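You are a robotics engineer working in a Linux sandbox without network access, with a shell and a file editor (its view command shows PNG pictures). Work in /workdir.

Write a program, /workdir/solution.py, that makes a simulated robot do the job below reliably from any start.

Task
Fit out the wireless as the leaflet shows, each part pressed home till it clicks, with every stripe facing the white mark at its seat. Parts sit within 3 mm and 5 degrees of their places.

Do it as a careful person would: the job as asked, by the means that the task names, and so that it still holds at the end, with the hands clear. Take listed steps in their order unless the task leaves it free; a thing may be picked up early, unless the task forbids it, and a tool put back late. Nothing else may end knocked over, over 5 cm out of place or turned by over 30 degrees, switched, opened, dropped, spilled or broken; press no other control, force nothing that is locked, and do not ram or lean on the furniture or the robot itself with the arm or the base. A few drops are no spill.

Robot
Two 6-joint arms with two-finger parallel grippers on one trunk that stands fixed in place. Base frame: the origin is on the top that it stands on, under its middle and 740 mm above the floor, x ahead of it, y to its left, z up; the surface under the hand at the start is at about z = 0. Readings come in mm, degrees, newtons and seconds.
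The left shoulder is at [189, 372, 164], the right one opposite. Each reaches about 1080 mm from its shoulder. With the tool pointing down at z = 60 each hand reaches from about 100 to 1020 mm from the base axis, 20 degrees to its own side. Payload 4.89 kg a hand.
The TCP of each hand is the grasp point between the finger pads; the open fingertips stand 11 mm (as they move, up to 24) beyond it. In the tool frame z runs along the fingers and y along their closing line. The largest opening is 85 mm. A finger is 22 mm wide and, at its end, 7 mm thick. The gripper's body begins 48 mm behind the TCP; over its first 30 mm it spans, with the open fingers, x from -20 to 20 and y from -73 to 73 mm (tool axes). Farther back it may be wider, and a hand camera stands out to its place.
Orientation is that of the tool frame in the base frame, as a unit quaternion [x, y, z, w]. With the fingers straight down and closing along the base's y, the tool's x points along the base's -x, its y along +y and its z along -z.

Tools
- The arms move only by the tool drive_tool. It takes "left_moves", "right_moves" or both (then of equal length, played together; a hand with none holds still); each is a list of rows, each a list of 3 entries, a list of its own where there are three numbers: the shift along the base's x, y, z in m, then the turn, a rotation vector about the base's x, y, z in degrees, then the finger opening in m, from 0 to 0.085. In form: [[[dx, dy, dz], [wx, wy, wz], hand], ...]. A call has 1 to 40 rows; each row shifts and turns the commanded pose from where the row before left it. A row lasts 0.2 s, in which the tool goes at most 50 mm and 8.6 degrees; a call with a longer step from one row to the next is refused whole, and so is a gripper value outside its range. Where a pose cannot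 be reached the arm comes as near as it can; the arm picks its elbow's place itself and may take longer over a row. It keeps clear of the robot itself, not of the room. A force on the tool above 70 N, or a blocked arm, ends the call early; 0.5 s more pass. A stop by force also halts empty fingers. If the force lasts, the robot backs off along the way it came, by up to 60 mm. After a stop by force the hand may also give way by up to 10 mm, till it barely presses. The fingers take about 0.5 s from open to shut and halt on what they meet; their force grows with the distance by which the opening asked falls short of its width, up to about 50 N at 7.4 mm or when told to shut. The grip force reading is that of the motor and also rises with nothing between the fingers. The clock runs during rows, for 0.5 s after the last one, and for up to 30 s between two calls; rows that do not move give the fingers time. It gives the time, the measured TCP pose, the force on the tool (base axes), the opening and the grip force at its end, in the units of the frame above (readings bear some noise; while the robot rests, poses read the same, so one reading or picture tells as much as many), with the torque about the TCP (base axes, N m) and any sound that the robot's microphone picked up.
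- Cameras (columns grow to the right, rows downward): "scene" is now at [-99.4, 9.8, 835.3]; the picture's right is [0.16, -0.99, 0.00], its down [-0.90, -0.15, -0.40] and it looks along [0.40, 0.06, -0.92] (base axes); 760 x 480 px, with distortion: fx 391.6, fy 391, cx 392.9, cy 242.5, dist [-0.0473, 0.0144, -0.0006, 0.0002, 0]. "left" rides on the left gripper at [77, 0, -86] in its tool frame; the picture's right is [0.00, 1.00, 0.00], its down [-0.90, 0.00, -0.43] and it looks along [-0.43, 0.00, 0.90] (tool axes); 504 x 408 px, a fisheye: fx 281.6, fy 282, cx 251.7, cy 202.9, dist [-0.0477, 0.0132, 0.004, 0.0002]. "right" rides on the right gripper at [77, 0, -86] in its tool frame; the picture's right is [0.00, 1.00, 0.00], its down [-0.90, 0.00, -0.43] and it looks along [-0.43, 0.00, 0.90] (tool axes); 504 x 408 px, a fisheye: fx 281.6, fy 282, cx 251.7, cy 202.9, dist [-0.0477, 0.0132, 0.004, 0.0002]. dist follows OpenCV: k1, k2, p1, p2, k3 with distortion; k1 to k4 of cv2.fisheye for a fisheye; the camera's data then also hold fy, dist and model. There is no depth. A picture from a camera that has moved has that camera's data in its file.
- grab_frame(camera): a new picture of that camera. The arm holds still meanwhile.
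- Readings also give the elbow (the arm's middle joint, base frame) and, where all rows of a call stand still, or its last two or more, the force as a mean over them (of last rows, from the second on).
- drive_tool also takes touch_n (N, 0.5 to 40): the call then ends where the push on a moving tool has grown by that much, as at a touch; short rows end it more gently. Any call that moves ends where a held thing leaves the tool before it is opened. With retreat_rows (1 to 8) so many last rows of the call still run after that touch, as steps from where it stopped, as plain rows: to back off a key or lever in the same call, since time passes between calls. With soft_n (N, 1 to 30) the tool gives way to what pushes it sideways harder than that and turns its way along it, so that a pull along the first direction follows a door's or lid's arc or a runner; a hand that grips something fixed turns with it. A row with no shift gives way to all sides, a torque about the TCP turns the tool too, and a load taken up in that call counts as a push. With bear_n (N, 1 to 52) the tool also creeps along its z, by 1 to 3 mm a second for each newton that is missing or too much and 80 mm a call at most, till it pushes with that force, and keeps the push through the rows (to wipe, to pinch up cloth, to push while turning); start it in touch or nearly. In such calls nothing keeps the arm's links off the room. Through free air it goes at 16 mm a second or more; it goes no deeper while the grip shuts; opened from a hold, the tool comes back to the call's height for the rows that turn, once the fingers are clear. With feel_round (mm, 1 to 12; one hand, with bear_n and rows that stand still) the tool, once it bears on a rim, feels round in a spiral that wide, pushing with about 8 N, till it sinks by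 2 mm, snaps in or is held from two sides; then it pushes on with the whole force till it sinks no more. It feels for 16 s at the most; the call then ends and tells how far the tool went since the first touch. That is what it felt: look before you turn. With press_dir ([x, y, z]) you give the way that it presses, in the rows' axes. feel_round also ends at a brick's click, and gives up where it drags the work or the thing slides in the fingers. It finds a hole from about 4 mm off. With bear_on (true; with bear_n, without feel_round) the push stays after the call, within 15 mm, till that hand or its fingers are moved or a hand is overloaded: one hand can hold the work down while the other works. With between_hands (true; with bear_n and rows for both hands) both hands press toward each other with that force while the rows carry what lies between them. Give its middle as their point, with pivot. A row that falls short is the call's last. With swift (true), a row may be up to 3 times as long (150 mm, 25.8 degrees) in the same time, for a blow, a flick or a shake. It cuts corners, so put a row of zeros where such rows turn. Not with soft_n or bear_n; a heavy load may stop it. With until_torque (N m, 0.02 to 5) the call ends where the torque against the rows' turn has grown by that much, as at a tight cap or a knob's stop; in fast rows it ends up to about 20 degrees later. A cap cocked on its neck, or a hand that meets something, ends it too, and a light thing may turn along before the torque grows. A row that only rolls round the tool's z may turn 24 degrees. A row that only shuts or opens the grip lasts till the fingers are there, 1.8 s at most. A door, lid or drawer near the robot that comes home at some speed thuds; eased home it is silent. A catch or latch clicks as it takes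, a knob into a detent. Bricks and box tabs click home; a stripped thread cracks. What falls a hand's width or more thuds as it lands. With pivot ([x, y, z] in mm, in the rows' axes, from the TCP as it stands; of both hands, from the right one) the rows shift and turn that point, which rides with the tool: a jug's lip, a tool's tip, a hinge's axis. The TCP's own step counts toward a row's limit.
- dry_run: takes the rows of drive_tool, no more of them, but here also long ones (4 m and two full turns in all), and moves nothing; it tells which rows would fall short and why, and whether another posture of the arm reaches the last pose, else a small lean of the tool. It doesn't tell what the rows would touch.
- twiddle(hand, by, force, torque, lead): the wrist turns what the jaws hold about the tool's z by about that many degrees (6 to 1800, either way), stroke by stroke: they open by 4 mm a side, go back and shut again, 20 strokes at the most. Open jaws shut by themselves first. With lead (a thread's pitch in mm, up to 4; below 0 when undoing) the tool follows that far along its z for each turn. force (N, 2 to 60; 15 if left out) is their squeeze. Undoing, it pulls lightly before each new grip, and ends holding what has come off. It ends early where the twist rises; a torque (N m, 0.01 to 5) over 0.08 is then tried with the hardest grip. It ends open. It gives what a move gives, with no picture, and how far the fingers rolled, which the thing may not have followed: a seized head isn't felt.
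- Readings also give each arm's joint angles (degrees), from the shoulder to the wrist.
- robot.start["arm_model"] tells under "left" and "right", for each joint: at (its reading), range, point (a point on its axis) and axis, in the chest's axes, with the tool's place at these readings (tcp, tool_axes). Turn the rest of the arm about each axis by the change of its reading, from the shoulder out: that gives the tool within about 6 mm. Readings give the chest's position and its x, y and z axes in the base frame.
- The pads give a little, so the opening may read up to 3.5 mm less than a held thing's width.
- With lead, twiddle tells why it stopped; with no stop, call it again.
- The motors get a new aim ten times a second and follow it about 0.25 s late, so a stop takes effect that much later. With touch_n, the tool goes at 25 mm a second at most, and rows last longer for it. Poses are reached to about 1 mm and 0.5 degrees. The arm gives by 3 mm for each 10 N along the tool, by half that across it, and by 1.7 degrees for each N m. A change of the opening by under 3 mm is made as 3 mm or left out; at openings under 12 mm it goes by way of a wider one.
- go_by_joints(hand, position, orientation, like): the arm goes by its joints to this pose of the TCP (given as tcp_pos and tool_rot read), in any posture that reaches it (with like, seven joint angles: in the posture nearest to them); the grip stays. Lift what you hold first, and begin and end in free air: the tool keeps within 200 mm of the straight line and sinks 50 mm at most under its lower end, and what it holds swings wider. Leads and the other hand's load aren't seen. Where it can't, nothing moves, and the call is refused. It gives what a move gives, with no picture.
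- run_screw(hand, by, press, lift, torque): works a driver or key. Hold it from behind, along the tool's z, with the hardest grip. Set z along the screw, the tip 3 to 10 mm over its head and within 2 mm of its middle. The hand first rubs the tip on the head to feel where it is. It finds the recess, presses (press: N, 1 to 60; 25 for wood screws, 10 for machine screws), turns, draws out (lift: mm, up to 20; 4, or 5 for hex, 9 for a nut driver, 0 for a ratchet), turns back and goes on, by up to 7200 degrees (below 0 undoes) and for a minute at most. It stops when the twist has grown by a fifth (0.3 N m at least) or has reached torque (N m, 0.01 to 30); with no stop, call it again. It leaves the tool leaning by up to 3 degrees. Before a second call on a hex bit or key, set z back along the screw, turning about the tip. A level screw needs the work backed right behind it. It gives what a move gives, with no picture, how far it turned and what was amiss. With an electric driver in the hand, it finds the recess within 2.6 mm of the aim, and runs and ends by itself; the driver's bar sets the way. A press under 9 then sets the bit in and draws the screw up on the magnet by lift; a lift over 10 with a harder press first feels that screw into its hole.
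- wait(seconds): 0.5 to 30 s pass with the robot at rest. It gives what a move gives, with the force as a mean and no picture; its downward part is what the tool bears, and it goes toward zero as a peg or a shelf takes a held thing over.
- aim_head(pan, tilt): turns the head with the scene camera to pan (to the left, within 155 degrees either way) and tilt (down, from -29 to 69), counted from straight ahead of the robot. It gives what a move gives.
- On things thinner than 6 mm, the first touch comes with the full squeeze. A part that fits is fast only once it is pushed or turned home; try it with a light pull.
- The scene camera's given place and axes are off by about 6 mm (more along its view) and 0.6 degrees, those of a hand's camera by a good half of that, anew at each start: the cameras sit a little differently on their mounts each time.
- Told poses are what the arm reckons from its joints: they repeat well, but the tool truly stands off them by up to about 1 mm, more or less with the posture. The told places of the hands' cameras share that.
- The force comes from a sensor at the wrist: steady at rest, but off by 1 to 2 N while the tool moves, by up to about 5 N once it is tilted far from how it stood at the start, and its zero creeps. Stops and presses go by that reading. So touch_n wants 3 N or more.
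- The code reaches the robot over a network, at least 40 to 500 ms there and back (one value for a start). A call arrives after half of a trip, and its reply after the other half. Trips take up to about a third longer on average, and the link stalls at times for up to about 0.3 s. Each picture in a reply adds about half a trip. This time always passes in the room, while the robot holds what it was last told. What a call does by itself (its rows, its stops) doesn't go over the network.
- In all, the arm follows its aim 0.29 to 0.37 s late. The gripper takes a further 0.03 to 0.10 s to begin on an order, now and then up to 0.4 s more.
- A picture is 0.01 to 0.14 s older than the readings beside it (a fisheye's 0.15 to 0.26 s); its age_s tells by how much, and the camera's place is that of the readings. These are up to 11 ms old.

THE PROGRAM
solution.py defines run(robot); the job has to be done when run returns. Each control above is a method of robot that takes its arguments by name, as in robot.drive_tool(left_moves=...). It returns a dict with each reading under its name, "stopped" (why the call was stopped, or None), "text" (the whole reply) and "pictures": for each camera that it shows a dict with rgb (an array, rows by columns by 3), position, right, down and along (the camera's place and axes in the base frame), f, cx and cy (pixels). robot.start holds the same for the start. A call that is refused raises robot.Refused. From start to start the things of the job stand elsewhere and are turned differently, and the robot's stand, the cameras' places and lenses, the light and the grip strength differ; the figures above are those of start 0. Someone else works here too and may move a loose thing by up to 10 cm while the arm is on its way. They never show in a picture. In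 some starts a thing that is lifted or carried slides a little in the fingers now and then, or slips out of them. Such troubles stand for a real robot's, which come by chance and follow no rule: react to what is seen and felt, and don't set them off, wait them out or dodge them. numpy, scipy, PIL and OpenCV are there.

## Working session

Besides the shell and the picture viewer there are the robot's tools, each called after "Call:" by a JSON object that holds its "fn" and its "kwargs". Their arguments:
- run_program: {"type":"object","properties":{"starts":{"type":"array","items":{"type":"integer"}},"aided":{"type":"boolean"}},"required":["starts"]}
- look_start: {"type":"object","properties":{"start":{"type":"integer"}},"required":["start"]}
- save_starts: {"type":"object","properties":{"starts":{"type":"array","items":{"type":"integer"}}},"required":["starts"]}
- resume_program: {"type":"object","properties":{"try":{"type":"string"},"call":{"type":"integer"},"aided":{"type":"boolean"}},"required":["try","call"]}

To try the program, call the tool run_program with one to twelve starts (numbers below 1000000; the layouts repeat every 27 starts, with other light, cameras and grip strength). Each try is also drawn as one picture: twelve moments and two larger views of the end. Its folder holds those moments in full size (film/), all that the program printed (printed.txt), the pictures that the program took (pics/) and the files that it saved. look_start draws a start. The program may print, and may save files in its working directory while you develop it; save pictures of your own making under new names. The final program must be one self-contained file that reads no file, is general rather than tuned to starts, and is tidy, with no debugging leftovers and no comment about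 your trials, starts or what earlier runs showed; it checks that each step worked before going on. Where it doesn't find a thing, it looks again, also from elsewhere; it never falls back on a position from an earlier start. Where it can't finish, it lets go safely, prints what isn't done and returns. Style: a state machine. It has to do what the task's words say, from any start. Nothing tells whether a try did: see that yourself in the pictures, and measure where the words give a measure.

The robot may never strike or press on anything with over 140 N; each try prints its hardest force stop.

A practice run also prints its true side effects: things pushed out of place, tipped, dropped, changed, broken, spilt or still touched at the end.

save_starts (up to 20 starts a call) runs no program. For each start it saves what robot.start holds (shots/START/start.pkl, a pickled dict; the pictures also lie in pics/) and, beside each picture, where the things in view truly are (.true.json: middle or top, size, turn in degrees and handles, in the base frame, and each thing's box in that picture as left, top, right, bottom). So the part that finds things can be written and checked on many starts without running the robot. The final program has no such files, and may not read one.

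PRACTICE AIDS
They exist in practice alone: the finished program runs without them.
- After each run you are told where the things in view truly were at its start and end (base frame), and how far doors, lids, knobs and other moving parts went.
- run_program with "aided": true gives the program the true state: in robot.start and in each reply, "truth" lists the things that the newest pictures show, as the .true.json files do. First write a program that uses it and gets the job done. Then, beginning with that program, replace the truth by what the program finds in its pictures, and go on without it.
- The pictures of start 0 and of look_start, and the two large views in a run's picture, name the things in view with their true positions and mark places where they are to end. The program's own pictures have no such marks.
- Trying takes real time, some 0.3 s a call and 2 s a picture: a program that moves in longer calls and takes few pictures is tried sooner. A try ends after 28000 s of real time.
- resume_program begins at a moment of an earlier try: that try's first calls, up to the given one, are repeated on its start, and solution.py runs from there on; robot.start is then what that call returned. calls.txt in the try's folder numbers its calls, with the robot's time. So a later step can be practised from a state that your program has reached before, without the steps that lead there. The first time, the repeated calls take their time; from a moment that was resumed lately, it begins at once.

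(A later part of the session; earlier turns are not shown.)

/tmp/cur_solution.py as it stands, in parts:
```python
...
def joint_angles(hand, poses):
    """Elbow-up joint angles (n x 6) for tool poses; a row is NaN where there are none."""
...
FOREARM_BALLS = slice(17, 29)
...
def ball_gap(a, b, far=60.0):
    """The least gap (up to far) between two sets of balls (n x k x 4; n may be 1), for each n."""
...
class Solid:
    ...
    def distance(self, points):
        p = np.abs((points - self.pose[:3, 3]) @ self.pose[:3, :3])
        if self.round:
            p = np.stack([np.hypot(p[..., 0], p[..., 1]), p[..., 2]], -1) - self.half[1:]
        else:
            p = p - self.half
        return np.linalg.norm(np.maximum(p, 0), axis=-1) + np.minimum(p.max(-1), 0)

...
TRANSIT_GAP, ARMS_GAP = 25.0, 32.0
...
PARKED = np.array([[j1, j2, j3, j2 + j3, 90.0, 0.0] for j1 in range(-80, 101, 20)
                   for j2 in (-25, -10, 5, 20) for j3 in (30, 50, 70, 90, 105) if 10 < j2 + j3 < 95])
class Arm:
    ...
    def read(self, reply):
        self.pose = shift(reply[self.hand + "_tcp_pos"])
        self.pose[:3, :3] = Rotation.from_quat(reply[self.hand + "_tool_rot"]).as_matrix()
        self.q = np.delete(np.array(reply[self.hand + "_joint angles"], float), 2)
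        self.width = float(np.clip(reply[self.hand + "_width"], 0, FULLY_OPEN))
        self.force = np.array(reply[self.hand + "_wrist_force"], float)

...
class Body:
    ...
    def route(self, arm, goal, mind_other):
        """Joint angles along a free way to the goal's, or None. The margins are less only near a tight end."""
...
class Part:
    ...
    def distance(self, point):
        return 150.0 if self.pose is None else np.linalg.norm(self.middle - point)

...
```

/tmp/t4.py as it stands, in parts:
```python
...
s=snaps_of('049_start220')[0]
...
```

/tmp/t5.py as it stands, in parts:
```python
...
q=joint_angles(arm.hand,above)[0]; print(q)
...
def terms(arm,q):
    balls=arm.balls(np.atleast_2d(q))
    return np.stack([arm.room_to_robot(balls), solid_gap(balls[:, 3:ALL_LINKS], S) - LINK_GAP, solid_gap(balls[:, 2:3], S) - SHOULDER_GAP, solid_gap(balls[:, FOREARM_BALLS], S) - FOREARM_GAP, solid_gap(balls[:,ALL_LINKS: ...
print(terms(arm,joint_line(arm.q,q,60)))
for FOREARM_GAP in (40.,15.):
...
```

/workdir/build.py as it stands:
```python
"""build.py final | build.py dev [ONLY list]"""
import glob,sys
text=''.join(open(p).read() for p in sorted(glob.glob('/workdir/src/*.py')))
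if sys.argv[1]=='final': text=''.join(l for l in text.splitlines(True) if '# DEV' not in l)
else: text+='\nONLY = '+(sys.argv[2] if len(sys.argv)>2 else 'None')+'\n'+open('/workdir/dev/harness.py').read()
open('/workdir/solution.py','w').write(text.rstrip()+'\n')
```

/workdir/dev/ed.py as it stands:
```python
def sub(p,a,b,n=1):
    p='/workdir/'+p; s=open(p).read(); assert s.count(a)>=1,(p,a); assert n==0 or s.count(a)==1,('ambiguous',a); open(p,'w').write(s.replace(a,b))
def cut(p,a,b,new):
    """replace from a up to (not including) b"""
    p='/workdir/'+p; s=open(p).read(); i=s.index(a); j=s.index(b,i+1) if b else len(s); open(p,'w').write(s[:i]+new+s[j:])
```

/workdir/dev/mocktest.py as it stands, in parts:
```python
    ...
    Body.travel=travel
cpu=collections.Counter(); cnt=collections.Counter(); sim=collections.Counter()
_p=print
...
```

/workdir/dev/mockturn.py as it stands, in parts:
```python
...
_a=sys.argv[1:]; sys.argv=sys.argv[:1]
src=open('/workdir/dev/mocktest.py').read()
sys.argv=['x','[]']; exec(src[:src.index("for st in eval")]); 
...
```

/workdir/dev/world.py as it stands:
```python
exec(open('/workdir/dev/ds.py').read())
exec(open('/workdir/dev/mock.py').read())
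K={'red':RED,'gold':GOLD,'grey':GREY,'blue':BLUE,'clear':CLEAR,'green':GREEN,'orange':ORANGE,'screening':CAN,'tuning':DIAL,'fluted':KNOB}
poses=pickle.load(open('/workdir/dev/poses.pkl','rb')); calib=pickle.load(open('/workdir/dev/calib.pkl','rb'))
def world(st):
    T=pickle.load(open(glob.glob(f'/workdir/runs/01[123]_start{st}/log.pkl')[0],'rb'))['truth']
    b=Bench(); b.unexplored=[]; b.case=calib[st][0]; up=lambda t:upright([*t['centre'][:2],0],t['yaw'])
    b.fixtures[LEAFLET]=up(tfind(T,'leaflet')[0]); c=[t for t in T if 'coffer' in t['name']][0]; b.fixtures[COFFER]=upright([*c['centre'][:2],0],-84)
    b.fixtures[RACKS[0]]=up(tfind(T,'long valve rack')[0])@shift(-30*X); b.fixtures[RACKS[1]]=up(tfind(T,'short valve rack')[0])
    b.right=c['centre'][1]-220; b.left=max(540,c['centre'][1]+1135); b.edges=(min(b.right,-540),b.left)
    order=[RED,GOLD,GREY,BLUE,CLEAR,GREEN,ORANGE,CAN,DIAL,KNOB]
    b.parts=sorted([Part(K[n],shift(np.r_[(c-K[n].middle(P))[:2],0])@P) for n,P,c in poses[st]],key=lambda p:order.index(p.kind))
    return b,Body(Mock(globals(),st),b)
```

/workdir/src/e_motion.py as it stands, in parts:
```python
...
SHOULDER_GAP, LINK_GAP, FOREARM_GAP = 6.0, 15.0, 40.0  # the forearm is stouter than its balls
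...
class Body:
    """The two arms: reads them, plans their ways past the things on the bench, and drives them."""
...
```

```bash
cd /workdir && cat > /tmp/t6.py <<'E'
exec(open('/tmp/t5.py').read().split('print(terms')[0])
o=arm.other
way=body.route(arm,q,False); swept=arm.balls(way); later=[arm.balls(joint_angles(arm.hand,goal))]
balls=np.concatenate([swept[::-1]]+later); balls=balls[::max(1,len(balls)//12)][None].reshape(1,-1,4)
def report(parked):
    parked=parked.copy(); parked[:,5]=o.q[5]
    pl=o.balls(parked); gap=np.minimum(ball_gap(pl,balls,80.),ball_gap(pl,arm.balls(),80.)); T=terms(o,parked)
    ok=gap>ARMS_GAP
    for i in np.nonzero(ok)[0][np.argsort(-T[ok,:4].min(1))][:14]:
        fg=np.array([[s.distance(bb[:3])-bb[3] for s in S] for bb in pl[i,FOREARM_BALLS]]); k=np.unravel_index(fg.argmin(),fg.shape)
        print(parked[i],round(gap[i]),T[i],'ball',k[0],'solid',k[1])
report(PARKED)
print()
report(np.array([[j1,j2,j3,j2+j3,90.,0] for j1 in range(-80,111,10) for j2 in range(-30,31,5) for j3 in range(20,111,10) if 5<j2+j3<95]))
E
python3 /tmp/t6.py; grep -n "FOREARM" src/*.py; cat dev/force_wrist.txt | head -40
```

```text
[ 86.68  28.28  95.38 122.3  114.02  -1.62]
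[ 80.     5.    30.    35.    90.   -43.76] 70 [-15.12  45.    54.    20.    60.  ] ball 0 solid 1
[ 60.   -10.    30.    20.    90.   -43.76] 54 [ 32.     0.59  54.   -16.41  60.  ] ball 0 solid 1
[ 60.   -10.    50.    40.    90.   -43.76] 54 [ 32.     0.59  54.   -16.41  60.  ] ball 0 solid 1
[ 60.   -10.    70.    60.    90.   -43.76] 40 [ 32.     0.59  54.   -16.41  60.  ] ball 0 solid 1
[ 80.     5.    50.    55.    90.   -43.76] 45 [-24.65  45.    54.    20.    60.  ] ball 0 solid 1
[ 80.   -10.    70.    60.    90.   -43.76] 80 [-14.46 -16.99  54.   -27.46  60.  ] ball 0 solid 1
[ 80.   -10.    50.    40.    90.   -43.76] 80 [  9.46 -16.99  54.   -27.46  60.  ] ball 0 solid 1
[ 80.   -10.    30.    20.    90.   -43.76] 80 [ 32.   -16.99  54.   -27.46  60.  ] ball 0 solid 1
[100.     5.    30.    35.    90.   -43.76] 80 [-29.12  34.04  30.56  20.    60.  ] ball 0 solid 1
[100.   -10.    50.    40.    90.   -43.76] 80 [ 32.   -49.81  30.56 -29.89  60.  ] ball 0 solid 1
[100.   -10.    30.    20.    90.   -43.76] 80 [ 32.   -49.81  30.56 -29.89  60.  ] ball 0 solid 1
[100.   -10.    70.    60.    90.   -43.76] 80 [-32.86 -49.81  30.56 -29.89  60.  ] ball 0 solid 1
[100.   -10.    90.    80.    90.   -43.76] 80 [-55.45 -49.81  30.56 -29.89  60.  ] ball 0 solid 1
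[-80.   -10.    30.    20.    90.   -43.76] 63 [ 32.   -67.57  54.   -20.61 -77.72] ball 10 solid 1

[ 70.     5.    20.    25.    90.   -43.76] 46 [32. 45. 54. 20. 60.] ball 0 solid 1
[ 70.     5.    30.    35.    90.   -43.76] 46 [32. 45. 54. 20. 60.] ball 0 solid 1
[ 70.     0.    30.    30.    90.   -43.76] 62 [32. 45. 54. 20. 60.] ball 0 solid 1
[ 70.     0.    20.    20.    90.   -43.76] 62 [32. 45. 54. 20. 60.] ball 0 solid 1
[ 70.     0.    50.    50.    90.   -43.76] 62 [30.52 45.   54.   20.   60.  ] ball 0 solid 1
[ 70.     0.    40.    40.    90.   -43.76] 62 [32. 45. 54. 20. 60.] ball 0 solid 1
[ 70.     5.    50.    55.    90.   -43.76] 46 [32. 45. 54. 20. 60.] ball 0 solid 1
[ 70.     5.    40.    45.    90.   -43.76] 46 [30.61 45.   54.   20.   60.  ] ball 0 solid 1
[ 60.     0.    50.    50.    90.   -43.76] 39 [32. 45. 54. 20. 60.] ball 0 solid 1
[ 60.     0.    40.    40.    90.   -43.76] 39 [32. 45. 54. 20. 60.] ball 0 solid 1
[ 60.     0.    30.    30.    90.   -43.76] 39 [32. 45. 54. 20. 60.] ball 0 solid 1
[ 60.     0.    20.    20.    90.   -43.76] 39 [32. 45. 54. 20. 60.] ball 0 solid 1
[100.     0.    20.    20.    90.   -43.76] 80 [32.   22.87 30.56 20.   60.  ] ball 0 solid 1
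[-70.   -10.    20.    10.    90.   -43.76] 39 [32.   24.25 54.   20.    8.98] ball 10 solid 1
src/c_arm.py:6:UPPER_ARM, FOREARM, WRIST_SIDE, WRIST_LINK, TOOL_LENGTH = 425.0, 392.0, 134.0, 100.0, 242.0
src/c_arm.py:26:    wrist = elbow + FOREARM * (np.sin(j2 + j3) * out + np.cos(j2 + j3) * Z)
src/c_arm.py:54:        j3 = np.arccos((far ** 2 + high ** 2 - UPPER_ARM ** 2 - FOREARM ** 2) / (2 * UPPER_ARM * FOREARM))
src/c_arm.py:55:        j2 = np.arctan2(far, high) - np.arctan2(FOREARM * np.sin(j3), UPPER_ARM + FOREARM * np.cos(j3))
src/c_arm.py:84:FOREARM_BALLS = slice(17, 29)
src/e_motion.py:27:SHOULDER_GAP, LINK_GAP, FOREARM_GAP = 6.0, 15.0, 40.0  # the forearm is stouter than its balls
src/e_motion.py:78:                       solid_gap(balls[:, FOREARM_BALLS], solids) - FOREARM_GAP], 0)
_fin = Job.finish
def probe(self, ST=ST, _fin=_fin):
  _fin(self); Job.now = 'probe'
  body, b = self.body, self.bench; rng = np.random.default_rng(1); n = 40000; high = 150; body.forget_shunned()
  for total in ((125, 160) if ST % 27 in (22, 5, 6, 1) else (160,)):
    j2 = np.degrees(np.arccos(np.clip((high - 164 - 392 * np.cos(np.radians(total))) / 425, -1, 1)))
    q = np.column_stack([rng.uniform(-60, 70, n), np.full(n, j2), np.full(n, total - j2), rng.uniform(150, 229, n), rng.uniform(17, 163, n), rng.uniform(-170, 170, n)])
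    goals = []
    for arm in body.arms:
        P = tool_poses(arm.hand, q); low = shift(-Z * 95) @ P; ql = joint_angles(arm.hand, low); ok = ~np.isnan(ql[:, 0]); ok[ok] = np.abs(ql[ok] - q[ok]).max(1) < 40
        idx = np.flatnonzero(ok)[:14000]; balls = arm.balls(ql[idx]); keep = bounds(balls[:, 34:])[0][:, 2] > 5; idx, balls = idx[keep], balls[keep]
        if not len(idx): continue
        keep = (solid_gap(balls[:, 3:], b.solids()[1:]) > 16) & (arm.room_to_robot(balls) > 0) & arm.fits(q[idx], b.solids(), 25) & (np.abs(balls[:, 26, 1] - b.fixtures[LEAFLET][1, 3]) < 560)
        goals += [(arm, P[i]) for i in idx[keep][:3]]
    print('probe', total, len(goals))
    try: arm = body.travel_to_any(iter(goals))
    except Trouble as t: print('probe', t); continue
    for i in range(45):
        w = link_balls(arm.hand, arm.q)[0, 26]; step = 10 if w[2] > 105 else 2
        r = body.robot.drive_tool(**{arm.hand + '_moves': [[[0, 0, -step / 1000], [0, 0, 0], .05]] + [[[0, 0, 0], [0, 0, 0], .05]] * 2}); arm.read(r)
        press = [l for l in r['text'].splitlines() if 'hardest press' in l or 'short' in l]
        print('wrist z', round(link_balls(arm.hand, arm.q)[0, 26, 2], 1), 'sum', round(arm.q[1] + arm.q[2]), np.round(arm.q), r['stopped'], press)
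        if r['stopped']: break
    return None
  return None
Job.finish = probe
```

```bash
cd /workdir && sed -n 60,90p dev/mocktest.py; grep -n "PARKED" src/*.py
```

```text
            job.stuck,job.trouble=state,e
            if isinstance(e,Lost): job.lose_part()
            state=job.finish if job.troubles>15 else job.recover
        cpu[n]+=time.process_time()-t; cnt[n]+=1; sim[n]+=body.robot.t-s
    print=_p; print(st,f't{body.robot.t:.0f} cpu{time.process_time()-t0:.0f}',[s.kind.name for s in STEPS if s not in job.done],[f'{m} x{c}' if c>1 else m for m,c in collections.Counter(msgs).items()],flush=True)
print({n:(cnt[n],round(cpu[n]/cnt[n],2),round(sim[n]/cnt[n],1)) for n in cnt})
src/e_motion.py:28:PARKED = np.array([[j1, j2, j3, j2 + j3, 90.0, 0.0] for j1 in range(-80, 101, 20)
src/e_motion.py:300:        q[66:, 1:5] = self.rng.choice(PARKED, 30)[:, 1:5]
src/e_motion.py:317:        parked = PARKED.copy()
```

```bash
cd /workdir && python3 - <<'E'
exec(open('/workdir/dev/ed.py').read())
sub('/workdir/dev/mocktest.py',"cpu=collections.Counter(); cnt","""_tr=Body.travel
def travel_(self,arm,goal,*a,**k):
    try: return _tr(self,arm,goal,*a,**k)
    except NoWay:
        if not k.get('keep_other'): msgs.append(f'{job.step.kind.name if job.step else ""}:noway@{n}')
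        raise
Body.travel=travel_
_pp=plan_pick
def plan_pick(arms,bench,part,grips,useful=None,least_gap=2.0,favoured=None):
    r=_pp(arms,bench,part,grips,useful,least_gap,favoured)
    if r and least_gap<2 and n=='grasp': msgs.append(f'{part.kind.name}:TIGHT{least_gap}')
    return r
if os.environ.get('OLD'): FOREARM_GAP=15.
if os.environ.get('COARSE'): PARKED=np.array([[j1, j2, j3, j2 + j3, 90.0, 0.0] for j1 in range(-80, 101, 20) for j2 in (-25, -10, 5, 20) for j3 in (30, 50, 70, 90, 105) if 10 < j2 + j3 < 95])
cpu=collections.Counter(); cnt""")
sub('/workdir/src/e_motion.py',"""for j1 in range(-80, 101, 20)
                   for j2 in (-25, -10, 5, 20) for j3""","""for j1 in range(-80, 101, 10)
                   for j2 in (-25, -10, 0, 8, 20) for j3""")
E
(COARSE=1 timeout 570 python3 dev/mocktest.py "range(27)" > /tmp/m_coarse.txt 2>&1 &) ; timeout 570 python3 dev/mocktest.py "range(27)" > /tmp/m_fine.txt 2>&1; echo COARSE; cut -c1-330 /tmp/m_coarse.txt; echo FINE; cut -c1-330 /tmp/m_fine.txt
```

```text
COARSE
0 t858 cpu34 [] ['gold valve:pass_to_top:the gold valve is not plainly seen in the hand', 'grey valve:pass_back']
1 t878 cpu31 [] ['red valve:pass_back', 'gold valve:lay_down']
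2 t831 cpu33 [] ['clear valve:pass_to_top:the clear valve is not plainly seen in the hand']
3 t928 cpu34 [] ['gold valve:pass_to_top:the gold valve is not plainly seen in the hand', 'clear valve:pass_back x2', 'clear valve:pass_back:the clear valve is not plainly seen in the hand']
4 t994 cpu57 [] ['blue valve:lay_down x2', 'blue valve:pass_back', 'blue valve:pass_to_top:the blue valve is not plainly seen in the hand', 'green coil:pass_to_top:the green coil is not plainly seen in the hand']
5 t805 cpu35 [] ['gold valve:lay_down']
6 t849 cpu43 [] ['red valve:pass_to_top:the red valve is not plainly seen in the hand']
7 t954 cpu34 [] ['knob:lay_down', 'dial:lay_down', 'can:lay_down', 'clear valve:lay_down', 'red valve:pass_to_top:the red valve is not plainly seen in the hand']
8 t818 cpu25 [] []
9 t829 cpu24 [] []
10 t924 cpu32 [] ['gold valve:pass_back', 'clear valve:pass_to_top:the clear valve is not plainly seen in the hand']
11 t799 cpu27 [] []
12 t935 cpu31 [] ['grey valve:pass_back', 'blue valve:pass_back', 'orange coil:pass_to_top:the orange coil is not plainly seen in the hand']
13 t833 cpu32 [] ['green coil:pass_to_top:the green coil is not plainly seen in the hand']
14 t848 cpu35 [] ['can:pass_to_top:the can is not plainly seen in the hand']
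15 t812 cpu25 [] []
16 t857 cpu30 [] ['grey valve:pass_to_top:the grey valve is not plainly seen in the hand']
FINE
0 t858 cpu34 [] ['gold valve:pass_to_top:the gold valve is not plainly seen in the hand', 'grey valve:pass_back']
1 t878 cpu31 [] ['red valve:pass_back', 'gold valve:lay_down']
2 t831 cpu32 [] ['clear valve:pass_to_top:the clear valve is not plainly seen in the hand']
3 t928 cpu34 [] ['gold valve:pass_to_top:the gold valve is not plainly seen in the hand', 'clear valve:pass_back x2', 'clear valve:pass_back:the clear valve is not plainly seen in the hand']
4 t994 cpu57 [] ['blue valve:lay_down x2', 'blue valve:pass_back', 'blue valve:pass_to_top:the blue valve is not plainly seen in the hand', 'green coil:pass_to_top:the green coil is not plainly seen in the hand']
5 t805 cpu36 [] ['gold valve:lay_down']
6 t849 cpu44 [] ['red valve:pass_to_top:the red valve is not plainly seen in the hand']
7 t954 cpu36 [] ['knob:lay_down', 'dial:lay_down', 'can:lay_down', 'clear valve:lay_down', 'red valve:pass_to_top:the red valve is not plainly seen in the hand']
8 t818 cpu25 [] []
9 t829 cpu25 [] []
10 t924 cpu32 [] ['gold valve:pass_back', 'clear valve:pass_to_top:the clear valve is not plainly seen in the hand']
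11 t799 cpu26 [] []
12 t935 cpu36 [] ['grey valve:pass_back', 'blue valve:pass_back', 'orange coil:pass_to_top:the orange coil is not plainly seen in the hand']
13 t833 cpu31 [] ['green coil:pass_to_top:the green coil is not plainly seen in the hand']
14 t848 cpu37 [] ['can:pass_to_top:the can is not plainly seen in the hand']
15 t812 cpu27 [] []Traceback (most recent call last):
  File "<stdin>", line 2, in <module>
  File "<string>", line 2, in sub
FileNotFoundError: [Errno 2] No such file or directory: '/workdir//workdir/dev/mocktest.py'
```

```bash
cd /workdir; pkill -f mocktest; cat dev/ed.py; cmp solution.py final_046.py && echo same; python3 - <<'E'
exec(open('/workdir/dev/ed.py').read())
sub('dev/mocktest.py',"cpu=collections.Counter(); cnt","""_tr=Body.travel
def travel_(self,arm,goal,*a,**k):
    try: return _tr(self,arm,goal,*a,**k)
    except NoWay:
        if not k.get('keep_other'): msgs.append(f'{job.step.kind.name if job.step else ""}:noway@{n}')
        raise
Body.travel=travel_
_pp=plan_pick
def plan_pick(arms,bench,part,grips,useful=None,least_gap=2.0,favoured=None):
    r=_pp(arms,bench,part,grips,useful,least_gap,favoured)
    if r and least_gap<2 and n=='grasp': msgs.append(f'{part.kind.name}:TIGHT{least_gap}')
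    return r
if os.environ.get('OLD'): FOREARM_GAP=15.
if os.environ.get('COARSE'): PARKED=np.array([[j1, j2, j3, j2 + j3, 90.0, 0.0] for j1 in range(-80, 101, 20) for j2 in (-25, -10, 5, 20) for j3 in (30, 50, 70, 90, 105) if 10 < j2 + j3 < 95])
cpu=collections.Counter(); cnt""")
sub('dev/mocktest.py',"""[f'{m} x{c}' if c>1 else m for m,c in collections.Counter(msgs).items()]""","""[f'{m} x{c}' if c>1 else m for m,c in collections.Counter(msgs).items() if 'plainly' not in m]""")
sub('src/e_motion.py',"""for j1 in range(-80, 101, 20)
                   for j2 in (-25, -10, 5, 20) for j3""","""for j1 in range(-80, 101, 10)
                   for j2 in (-25, -10, 0, 8, 20) for j3""")
E
grep -n -A1 "^PARKED" src/e_motion.py; grep -c TIGHT dev/mocktest.py
(COARSE=1 python3 dev/mocktest.py "[4,22,1,5,7]" > /tmp/m_coarse.txt 2>&1 &) ; python3 dev/mocktest.py "[4,22,1,5,7]" > /tmp/m_fine.txt 2>&1; sleep 30; echo COARSE; cut -c1-330 /tmp/m_coarse.txt; echo FINE; cut -c1-330 /tmp/m_fine.txt
```

```text
def sub(p,a,b,n=1):
    p='/workdir/'+p; s=open(p).read(); assert s.count(a)>=1,(p,a); assert n==0 or s.count(a)==1,('ambiguous',a); open(p,'w').write(s.replace(a,b))
def cut(p,a,b,new):
    """replace from a up to (not including) b"""
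    p='/workdir/'+p; s=open(p).read(); i=s.index(a); j=s.index(b,i+1) if b else len(s); open(p,'w').write(s[:i]+new+s[j:])
same
28:PARKED = np.array([[j1, j2, j3, j2 + j3, 90.0, 0.0] for j1 in range(-80, 101, 10)
29-                   for j2 in (-25, -10, 0, 8, 20) for j3 in (30, 50, 70, 90, 105) if 10 < j2 + j3 < 95])
1
COARSE
4 t834 cpu53 [] ['blue valve:noway@approach x2', 'blue valve:TIGHT-5.0', 'blue valve:lay_down']
22 t817 cpu38 [] []
1 t965 cpu37 [] ['gold valve:lay_down', 'orange coil:pass_back x2']
5 t908 cpu34 [] ['gold valve:TIGHT-1.5', 'gold valve:lay_down', "can:pass_to_top:the hands can't meet", 'can:lay_down']
7 t1057 cpu37 [] ['knob:lay_down', 'dial:lay_down', 'can:lay_down', 'clear valve:lay_down', 'red valve:pass_back']
{'plan_ahead': (65, 0.0, 0.0), 'next_step': (69, 0.0, 0.0), 'approach': (68, 0.9, 9.5), 'grasp': (68, 0.41, 8.5), 'pass_to_top': (50, 0.4, 19.2), 'measure': (48, 0.35, 16.9), 'come_over_seat': (63, 0.57, 7.4), 'lower': (60, 0.0, 2.0), 'press': (60, 0.0, 4.2), 'inspect': (60, 0.22, 5.1), 'recover': (4, 0.0, 1.2), 'find_in_hand': 
FINE
4 t837 cpu45 [] []
22 t830 cpu56 [] []
1 t977 cpu51 [] ['gold valve:lay_down', 'orange coil:pass_back x2']
5 t903 cpu43 [] ['gold valve:TIGHT-1.5', 'gold valve:lay_down', "can:pass_to_top:the hands can't meet", 'can:lay_down']
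7 t1055 cpu43 [] ['knob:lay_down', 'dial:lay_down', 'can:lay_down', 'clear valve:lay_down', 'red valve:pass_back']
{'plan_ahead': (65, 0.0, 0.0), 'next_step': (69, 0.0, 0.0), 'approach': (67, 1.03, 9.8), 'grasp': (67, 0.27, 8.5), 'pass_to_top': (51, 0.53, 19.3), 'measure': (48, 0.34, 16.8), 'come_over_seat': (63, 0.98, 7.3), 'lower': (60, 0.0, 2.0), 'press': (60, 0.0, 4.2), 'inspect': (60, 0.38, 5.4), 'recover': (5, 0.0, 1.2), 'find_in_hand'
```

```bash
cd /workdir && (python3 dev/mocktest.py "range(27)" 1 > /tmp/m1.txt 2>&1 &) ; python3 dev/mocktest.py "range(27)" 2 > /tmp/m2.txt 2>&1; sleep 45; cut -c1-260 /tmp/m1.txt; cut -c1-260 /tmp/m2.txt
```

```text
Still running in the background as job /tmp/bash_jobs.1000/be6f4c0b6af1 (pid 4514).
```

```bash
cut -c1-260 /tmp/m1.txt; cut -c1-260 /tmp/m2.txt
```

```text
0 t820 cpu60 [] ['knob:noway@approach x2']
1 t868 cpu62 [] ['gold valve:lay_down', 'green coil:pass_back']
2 t820 cpu48 [] []
3 t812 cpu55 [] []
4 t842 cpu58 [] []
5 t880 cpu68 [] ['gold valve:TIGHT-1.5', 'gold valve:lay_down', 'blue valve:pass_back', 'green coil:pass_back']
6 t815 cpu76 [] []
7 t998 cpu72 [] ['knob:lay_down', 'dial:lay_down', 'can:lay_down', 'clear valve:lay_down']
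8 t806 cpu57 [] []
9 t877 cpu58 [] []
10 t904 cpu76 [] []
11 t935 cpu83 [] ['grey valve:pass_back']
12 t880 cpu59 [] ['grey valve:pass_back x2']
13 t823 cpu82 [] []
14 t831 cpu47 [] []
15 t905 cpu58 [] []
16 t884 cpu65 [] []
17 t826 cpu54 [] []
0 t811 cpu57 [] ['knob:noway@approach x2']
1 t868 cpu54 [] ['gold valve:lay_down']
2 t840 cpu74 [] ['clear valve:noway@approach']
3 t839 cpu59 [] []
4 t862 cpu80 [] []
5 t1004 cpu89 [] ['gold valve:TIGHT-1.5', 'gold valve:lay_down', "can:pass_to_top:the hands can't meet", 'can:lay_down x2']
6 t850 cpu75 [] []
7 t926 cpu62 [] ['knob:lay_down', 'dial:lay_down', 'can:lay_down', 'clear valve:lay_down']
8 t759 cpu52 [] []
9 t787 cpu58 [] []
10 t875 cpu67 [] ['grey valve:pass_back']
11 t873 cpu76 [] ['gold valve:pass_back']
12 t882 cpu67 [] ['gold valve:pass_back']
13 t812 cpu57 [] []
14 t845 cpu54 [] []
15 t900 cpu69 [] ['clear valve:pass_back']
16 t891 cpu66 [] []
```

```bash
cd /workdir; tail -n +19 /tmp/m1.txt | cut -c1-700; tail -n +18 /tmp/m2.txt | cut -c1-260; (DBG=1 python3 dev/mocktest.py "[0]" 1 > /tmp/d0.txt 2>&1 &); DBG=1 python3 dev/mocktest.py "[2]" 2 2>&1 | cut -c1-300 | tail; sleep 15; cut -c1-300 /tmp/d0.txt | tail
```

```text
18 t772 cpu52 [] []
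19 t871 cpu44 [] ['green coil:pass_back']
20 t914 cpu87 [] ['gold valve:pass_back']
21 t778 cpu55 [] []
22 t785 cpu56 [] []
23 t932 cpu65 [] ['red valve:pass_back', 'blue valve:pass_back']
24 t881 cpu53 [] ['red valve:lay_down']
25 t942 cpu67 [] ['blue valve:pass_back']
26 t845 cpu45 [] []
{'plan_ahead': (351, 0.01, 0.0), 'next_step': (355, 0.0, 0.0), 'approach': (331, 1.38, 9.2), 'grasp': (331, 0.27, 8.3), 'pass_to_top': (284, 0.7, 19.0), 'recover': (32, 0.01, 1.2), 'find_in_hand': (46, 0.81, 15.6), 'measure': (254, 0.55, 17.2), 'come_over_seat': (335, 1.42, 7.9), 'lower': (324, 0.0, 2.0), 'press': (324, 0.0, 4.2), 'inspect': (324, 0.71, 5.6), 'finish': (27, 0.11, 4.0), 'lay_down': (7, 0.84, 11.0), 'pass_back': (11, 1.53, 16.0)}
17 t839 cpu58 [] []
18 t826 cpu44 [] []
19 t799 cpu51 [] []
20 t896 cpu75 [] []
21 t823 cpu55 [] ['gold valve:pass_back']
22 t824 cpu44 [] []
23 t896 cpu59 [] ['grey valve:pass_back', 'blue valve:pass_back']
24 t877 cpu62 [] ['red valve:lay_down']
25 t800 cpu55 [] []
26 t858 cpu44 [] ['clear valve:pass_back']
{'plan_ahead': (351, 0.01, 0.0), 'next_step': (355, 0.0, 0.0), 'approach': (333, 1.32, 9.3), 'grasp': (333, 0.28, 8.3), 'pass_to_top': (273, 0.72, 19.0), 'measure': (251, 0.56, 17.2), 'come_over_seat': (332, 1.45, 7.7), 'lower': (324, 0.0, 2.0), 'press': (324,
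2 t839 cpu58 [] []
{'plan_ahead': (13, 0.01, 0.0), 'next_step': (13, 0.0, 0.0), 'approach': (12, 1.31, 9.6), 'grasp': (12, 0.24, 8.3), 'pass_to_top': (10, 0.76, 19.0), 'measure': (9, 0.74, 18.3), 'come_over_seat': (12, 1.28, 7.5), 'lower': (12, 0.0, 2.0), 'press': (12, 0.0, 4.2), 'inspect': (12, 0.63, 5.7), 'find_in_h
[  20.   20.   20.   20.   19.  -17.  -70. -108.  -51.   20.] [60. 60. 60. 60. 60. 60. 60. 60. 60. 60.] [60. 60. 60. 60. 60. 60. 60. 58. 53. 37.] -545.0
noroute right True [ 78.  34.  87. 138. 131.   1.] [100.   0.  30.  30.  90.   1.] [-123. -152.  686.] [20. 20.] [50. 60.] [60. 60.] [ 60. -25.  70.  45.  90.  -2.]
[-51. -99. -78. -21.  20.  20.  20.  -4.   7.  20.] [60. 60. 60. 60. 60. 60. 60. 60. 60. 39.] [56. 60. 60. 60. 60. 60. 60. 60. 60. 60.] -545.0
noroute right False [100.  -0.  30.  30.  90. 100.] [ 68.  42.  70. 113.  78. -85.] [173. 345.  98.] [13. 20.] [60. 39.] [ 60. -71.] [ 20. -17. 131. 115.  87.  56.]
noway right [[ 68.  42.  70. 113.  78. -85.]] [-71.] [ 20. -17. 131. 115.  87.  56.]
[-55. -98. -64.  -0.  20.  20.  20.   4.  17.  20.] [60. 60. 60. 60. 60. 60. 60. 60. 60.  6.] [57. 60. 60. 60. 60. 60. 60. 60. 60. 60.] -545.0
noroute right False [100.  -0.  30.  30.  90. 100.] [ 63.  37.  85. 130.  68. -68.] [182. 326.  94.] [13. 20.] [60.  6.] [ 60. -48.] [ 20. -17. 131. 115.  87.  56.]
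noway right [[ 63.  37.  85. 130.  68. -68.]] [-48.] [ 20. -17. 131. 115.  87.  56.]
0 t820 cpu64 [] ['knob:noway@approach x2']
{'plan_ahead': (13, 0.01, 0.0), 'next_step': (13, 0.0, 0.0), 'approach': (12, 1.95, 8.5), 'grasp': (12, 0.3, 8.2), 'pass_to_top': (10, 0.71, 19.1), 'recover': (1, 0.0, 1.2), 'find_in_hand': (1, 0.61, 16.6), 'measure': (9, 0.58, 18.0), 'come_over_seat': (12, 0.99, 7.5), 'lower': (12, 0.0, 2.0), 'pres
```

```bash
cd /workdir && sed -i 's/for j1 in range(-80, 101, 10)/for j1 in range(-80, 81, 10)/' src/e_motion.py && grep -n -A1 "^PARKED" src/e_motion.py; (python3 dev/mocktest.py "range(0,27,2)" 1 > /tmp/m1.txt 2>&1 &) ; python3 dev/mocktest.py "range(1,27,2)" 1 > /tmp/m2.txt 2>&1; while pgrep -f "mocktest.py range" >/dev/null; do sleep 5; done; cut -c1-200 /tmp/m1.txt /tmp/m2.txt
```

```text
28:PARKED = np.array([[j1, j2, j3, j2 + j3, 90.0, 0.0] for j1 in range(-80, 81, 10)
29-                   for j2 in (-25, -10, 0, 8, 20) for j3 in (30, 50, 70, 90, 105) if 10 < j2 + j3 < 95])
Still running in the background as job /tmp/bash_jobs.1000/3a31bb87a6b5 (pid 5071).
```

```bash
cd /workdir; cat /tmp/m1.txt /tmp/m2.txt | cut -c1-200 | sort -n; python3 /tmp/t5.py | tail -16 | head -8
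```

```text
0 t820 cpu55 [] []
{'plan_ahead': (169, 0.01, 0.0), 'next_step': (173, 0.0, 0.0), 'approach': (162, 1.1, 9.0), 'grasp': (162, 0.29, 8.3), 'pass_to_top': (137, 0.71, 18.8), 'recover': (17, 0.01, 1.2), 'find_in_hand': (29
{'plan_ahead': (182, 0.01, 0.0), 'next_step': (182, 0.0, 0.0), 'approach': (169, 1.27, 9.4), 'grasp': (169, 0.28, 8.3), 'pass_to_top': (137, 0.62, 19.2), 'recover': (8, 0.01, 1.2), 'find_in_hand': (19
1 t876 cpu60 [] ['gold valve:lay_down']
2 t829 cpu72 [] ['clear valve:noway@approach']
3 t809 cpu54 [] []
4 t757 cpu44 [] []
5 t829 cpu56 [] ['gold valve:TIGHT-1.5', 'gold valve:lay_down']
6 t798 cpu63 [] []
7 t1009 cpu61 [] ['knob:lay_down', 'dial:lay_down', 'can:lay_down', 'clear valve:lay_down']
8 t825 cpu52 [] []
9 t896 cpu56 [] ['blue valve:pass_back']
10 t868 cpu55 [] ['blue valve:pass_back']
11 t820 cpu64 [] []
12 t773 cpu56 [] []
13 t817 cpu56 [] []
14 t820 cpu50 [] []
15 t841 cpu54 [] []
16 t800 cpu52 [] ['can:noway@approach']
17 t865 cpu53 [] ['clear valve:pass_back']
18 t783 cpu43 [] []
19 t909 cpu48 [] ['clear valve:pass_back']
20 t980 cpu73 [] ['green coil:pass_back x2']
21 t845 cpu51 [] []
22 t793 cpu48 [] []
23 t813 cpu46 [] []
24 t962 cpu69 [] ['red valve:lay_down', 'orange coil:pass_back x2']
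25 t815 cpu66 [] []
26 t928 cpu52 [] ['red valve:pass_back', 'blue valve:pass_back']
40.0 route 30 0.0
  other [ 70.     0.    50.    50.    90.   -43.76] 60.0 60.0
40.0 route 42 0.1
  other [ 70.     0.    50.    50.    90.   -43.76] 60.0 60.0
40.0 route 42 0.1
  other [ 70.     0.    50.    50.    90.   -43.76] 60.0 60.0
40.0 route 42 0.1
  other [ 70.     0.    50.    50.    90.   -43.76] 60.0 60.0
```

```bash
cd /workdir && python3 build.py dev
```

```text
(no output)
```

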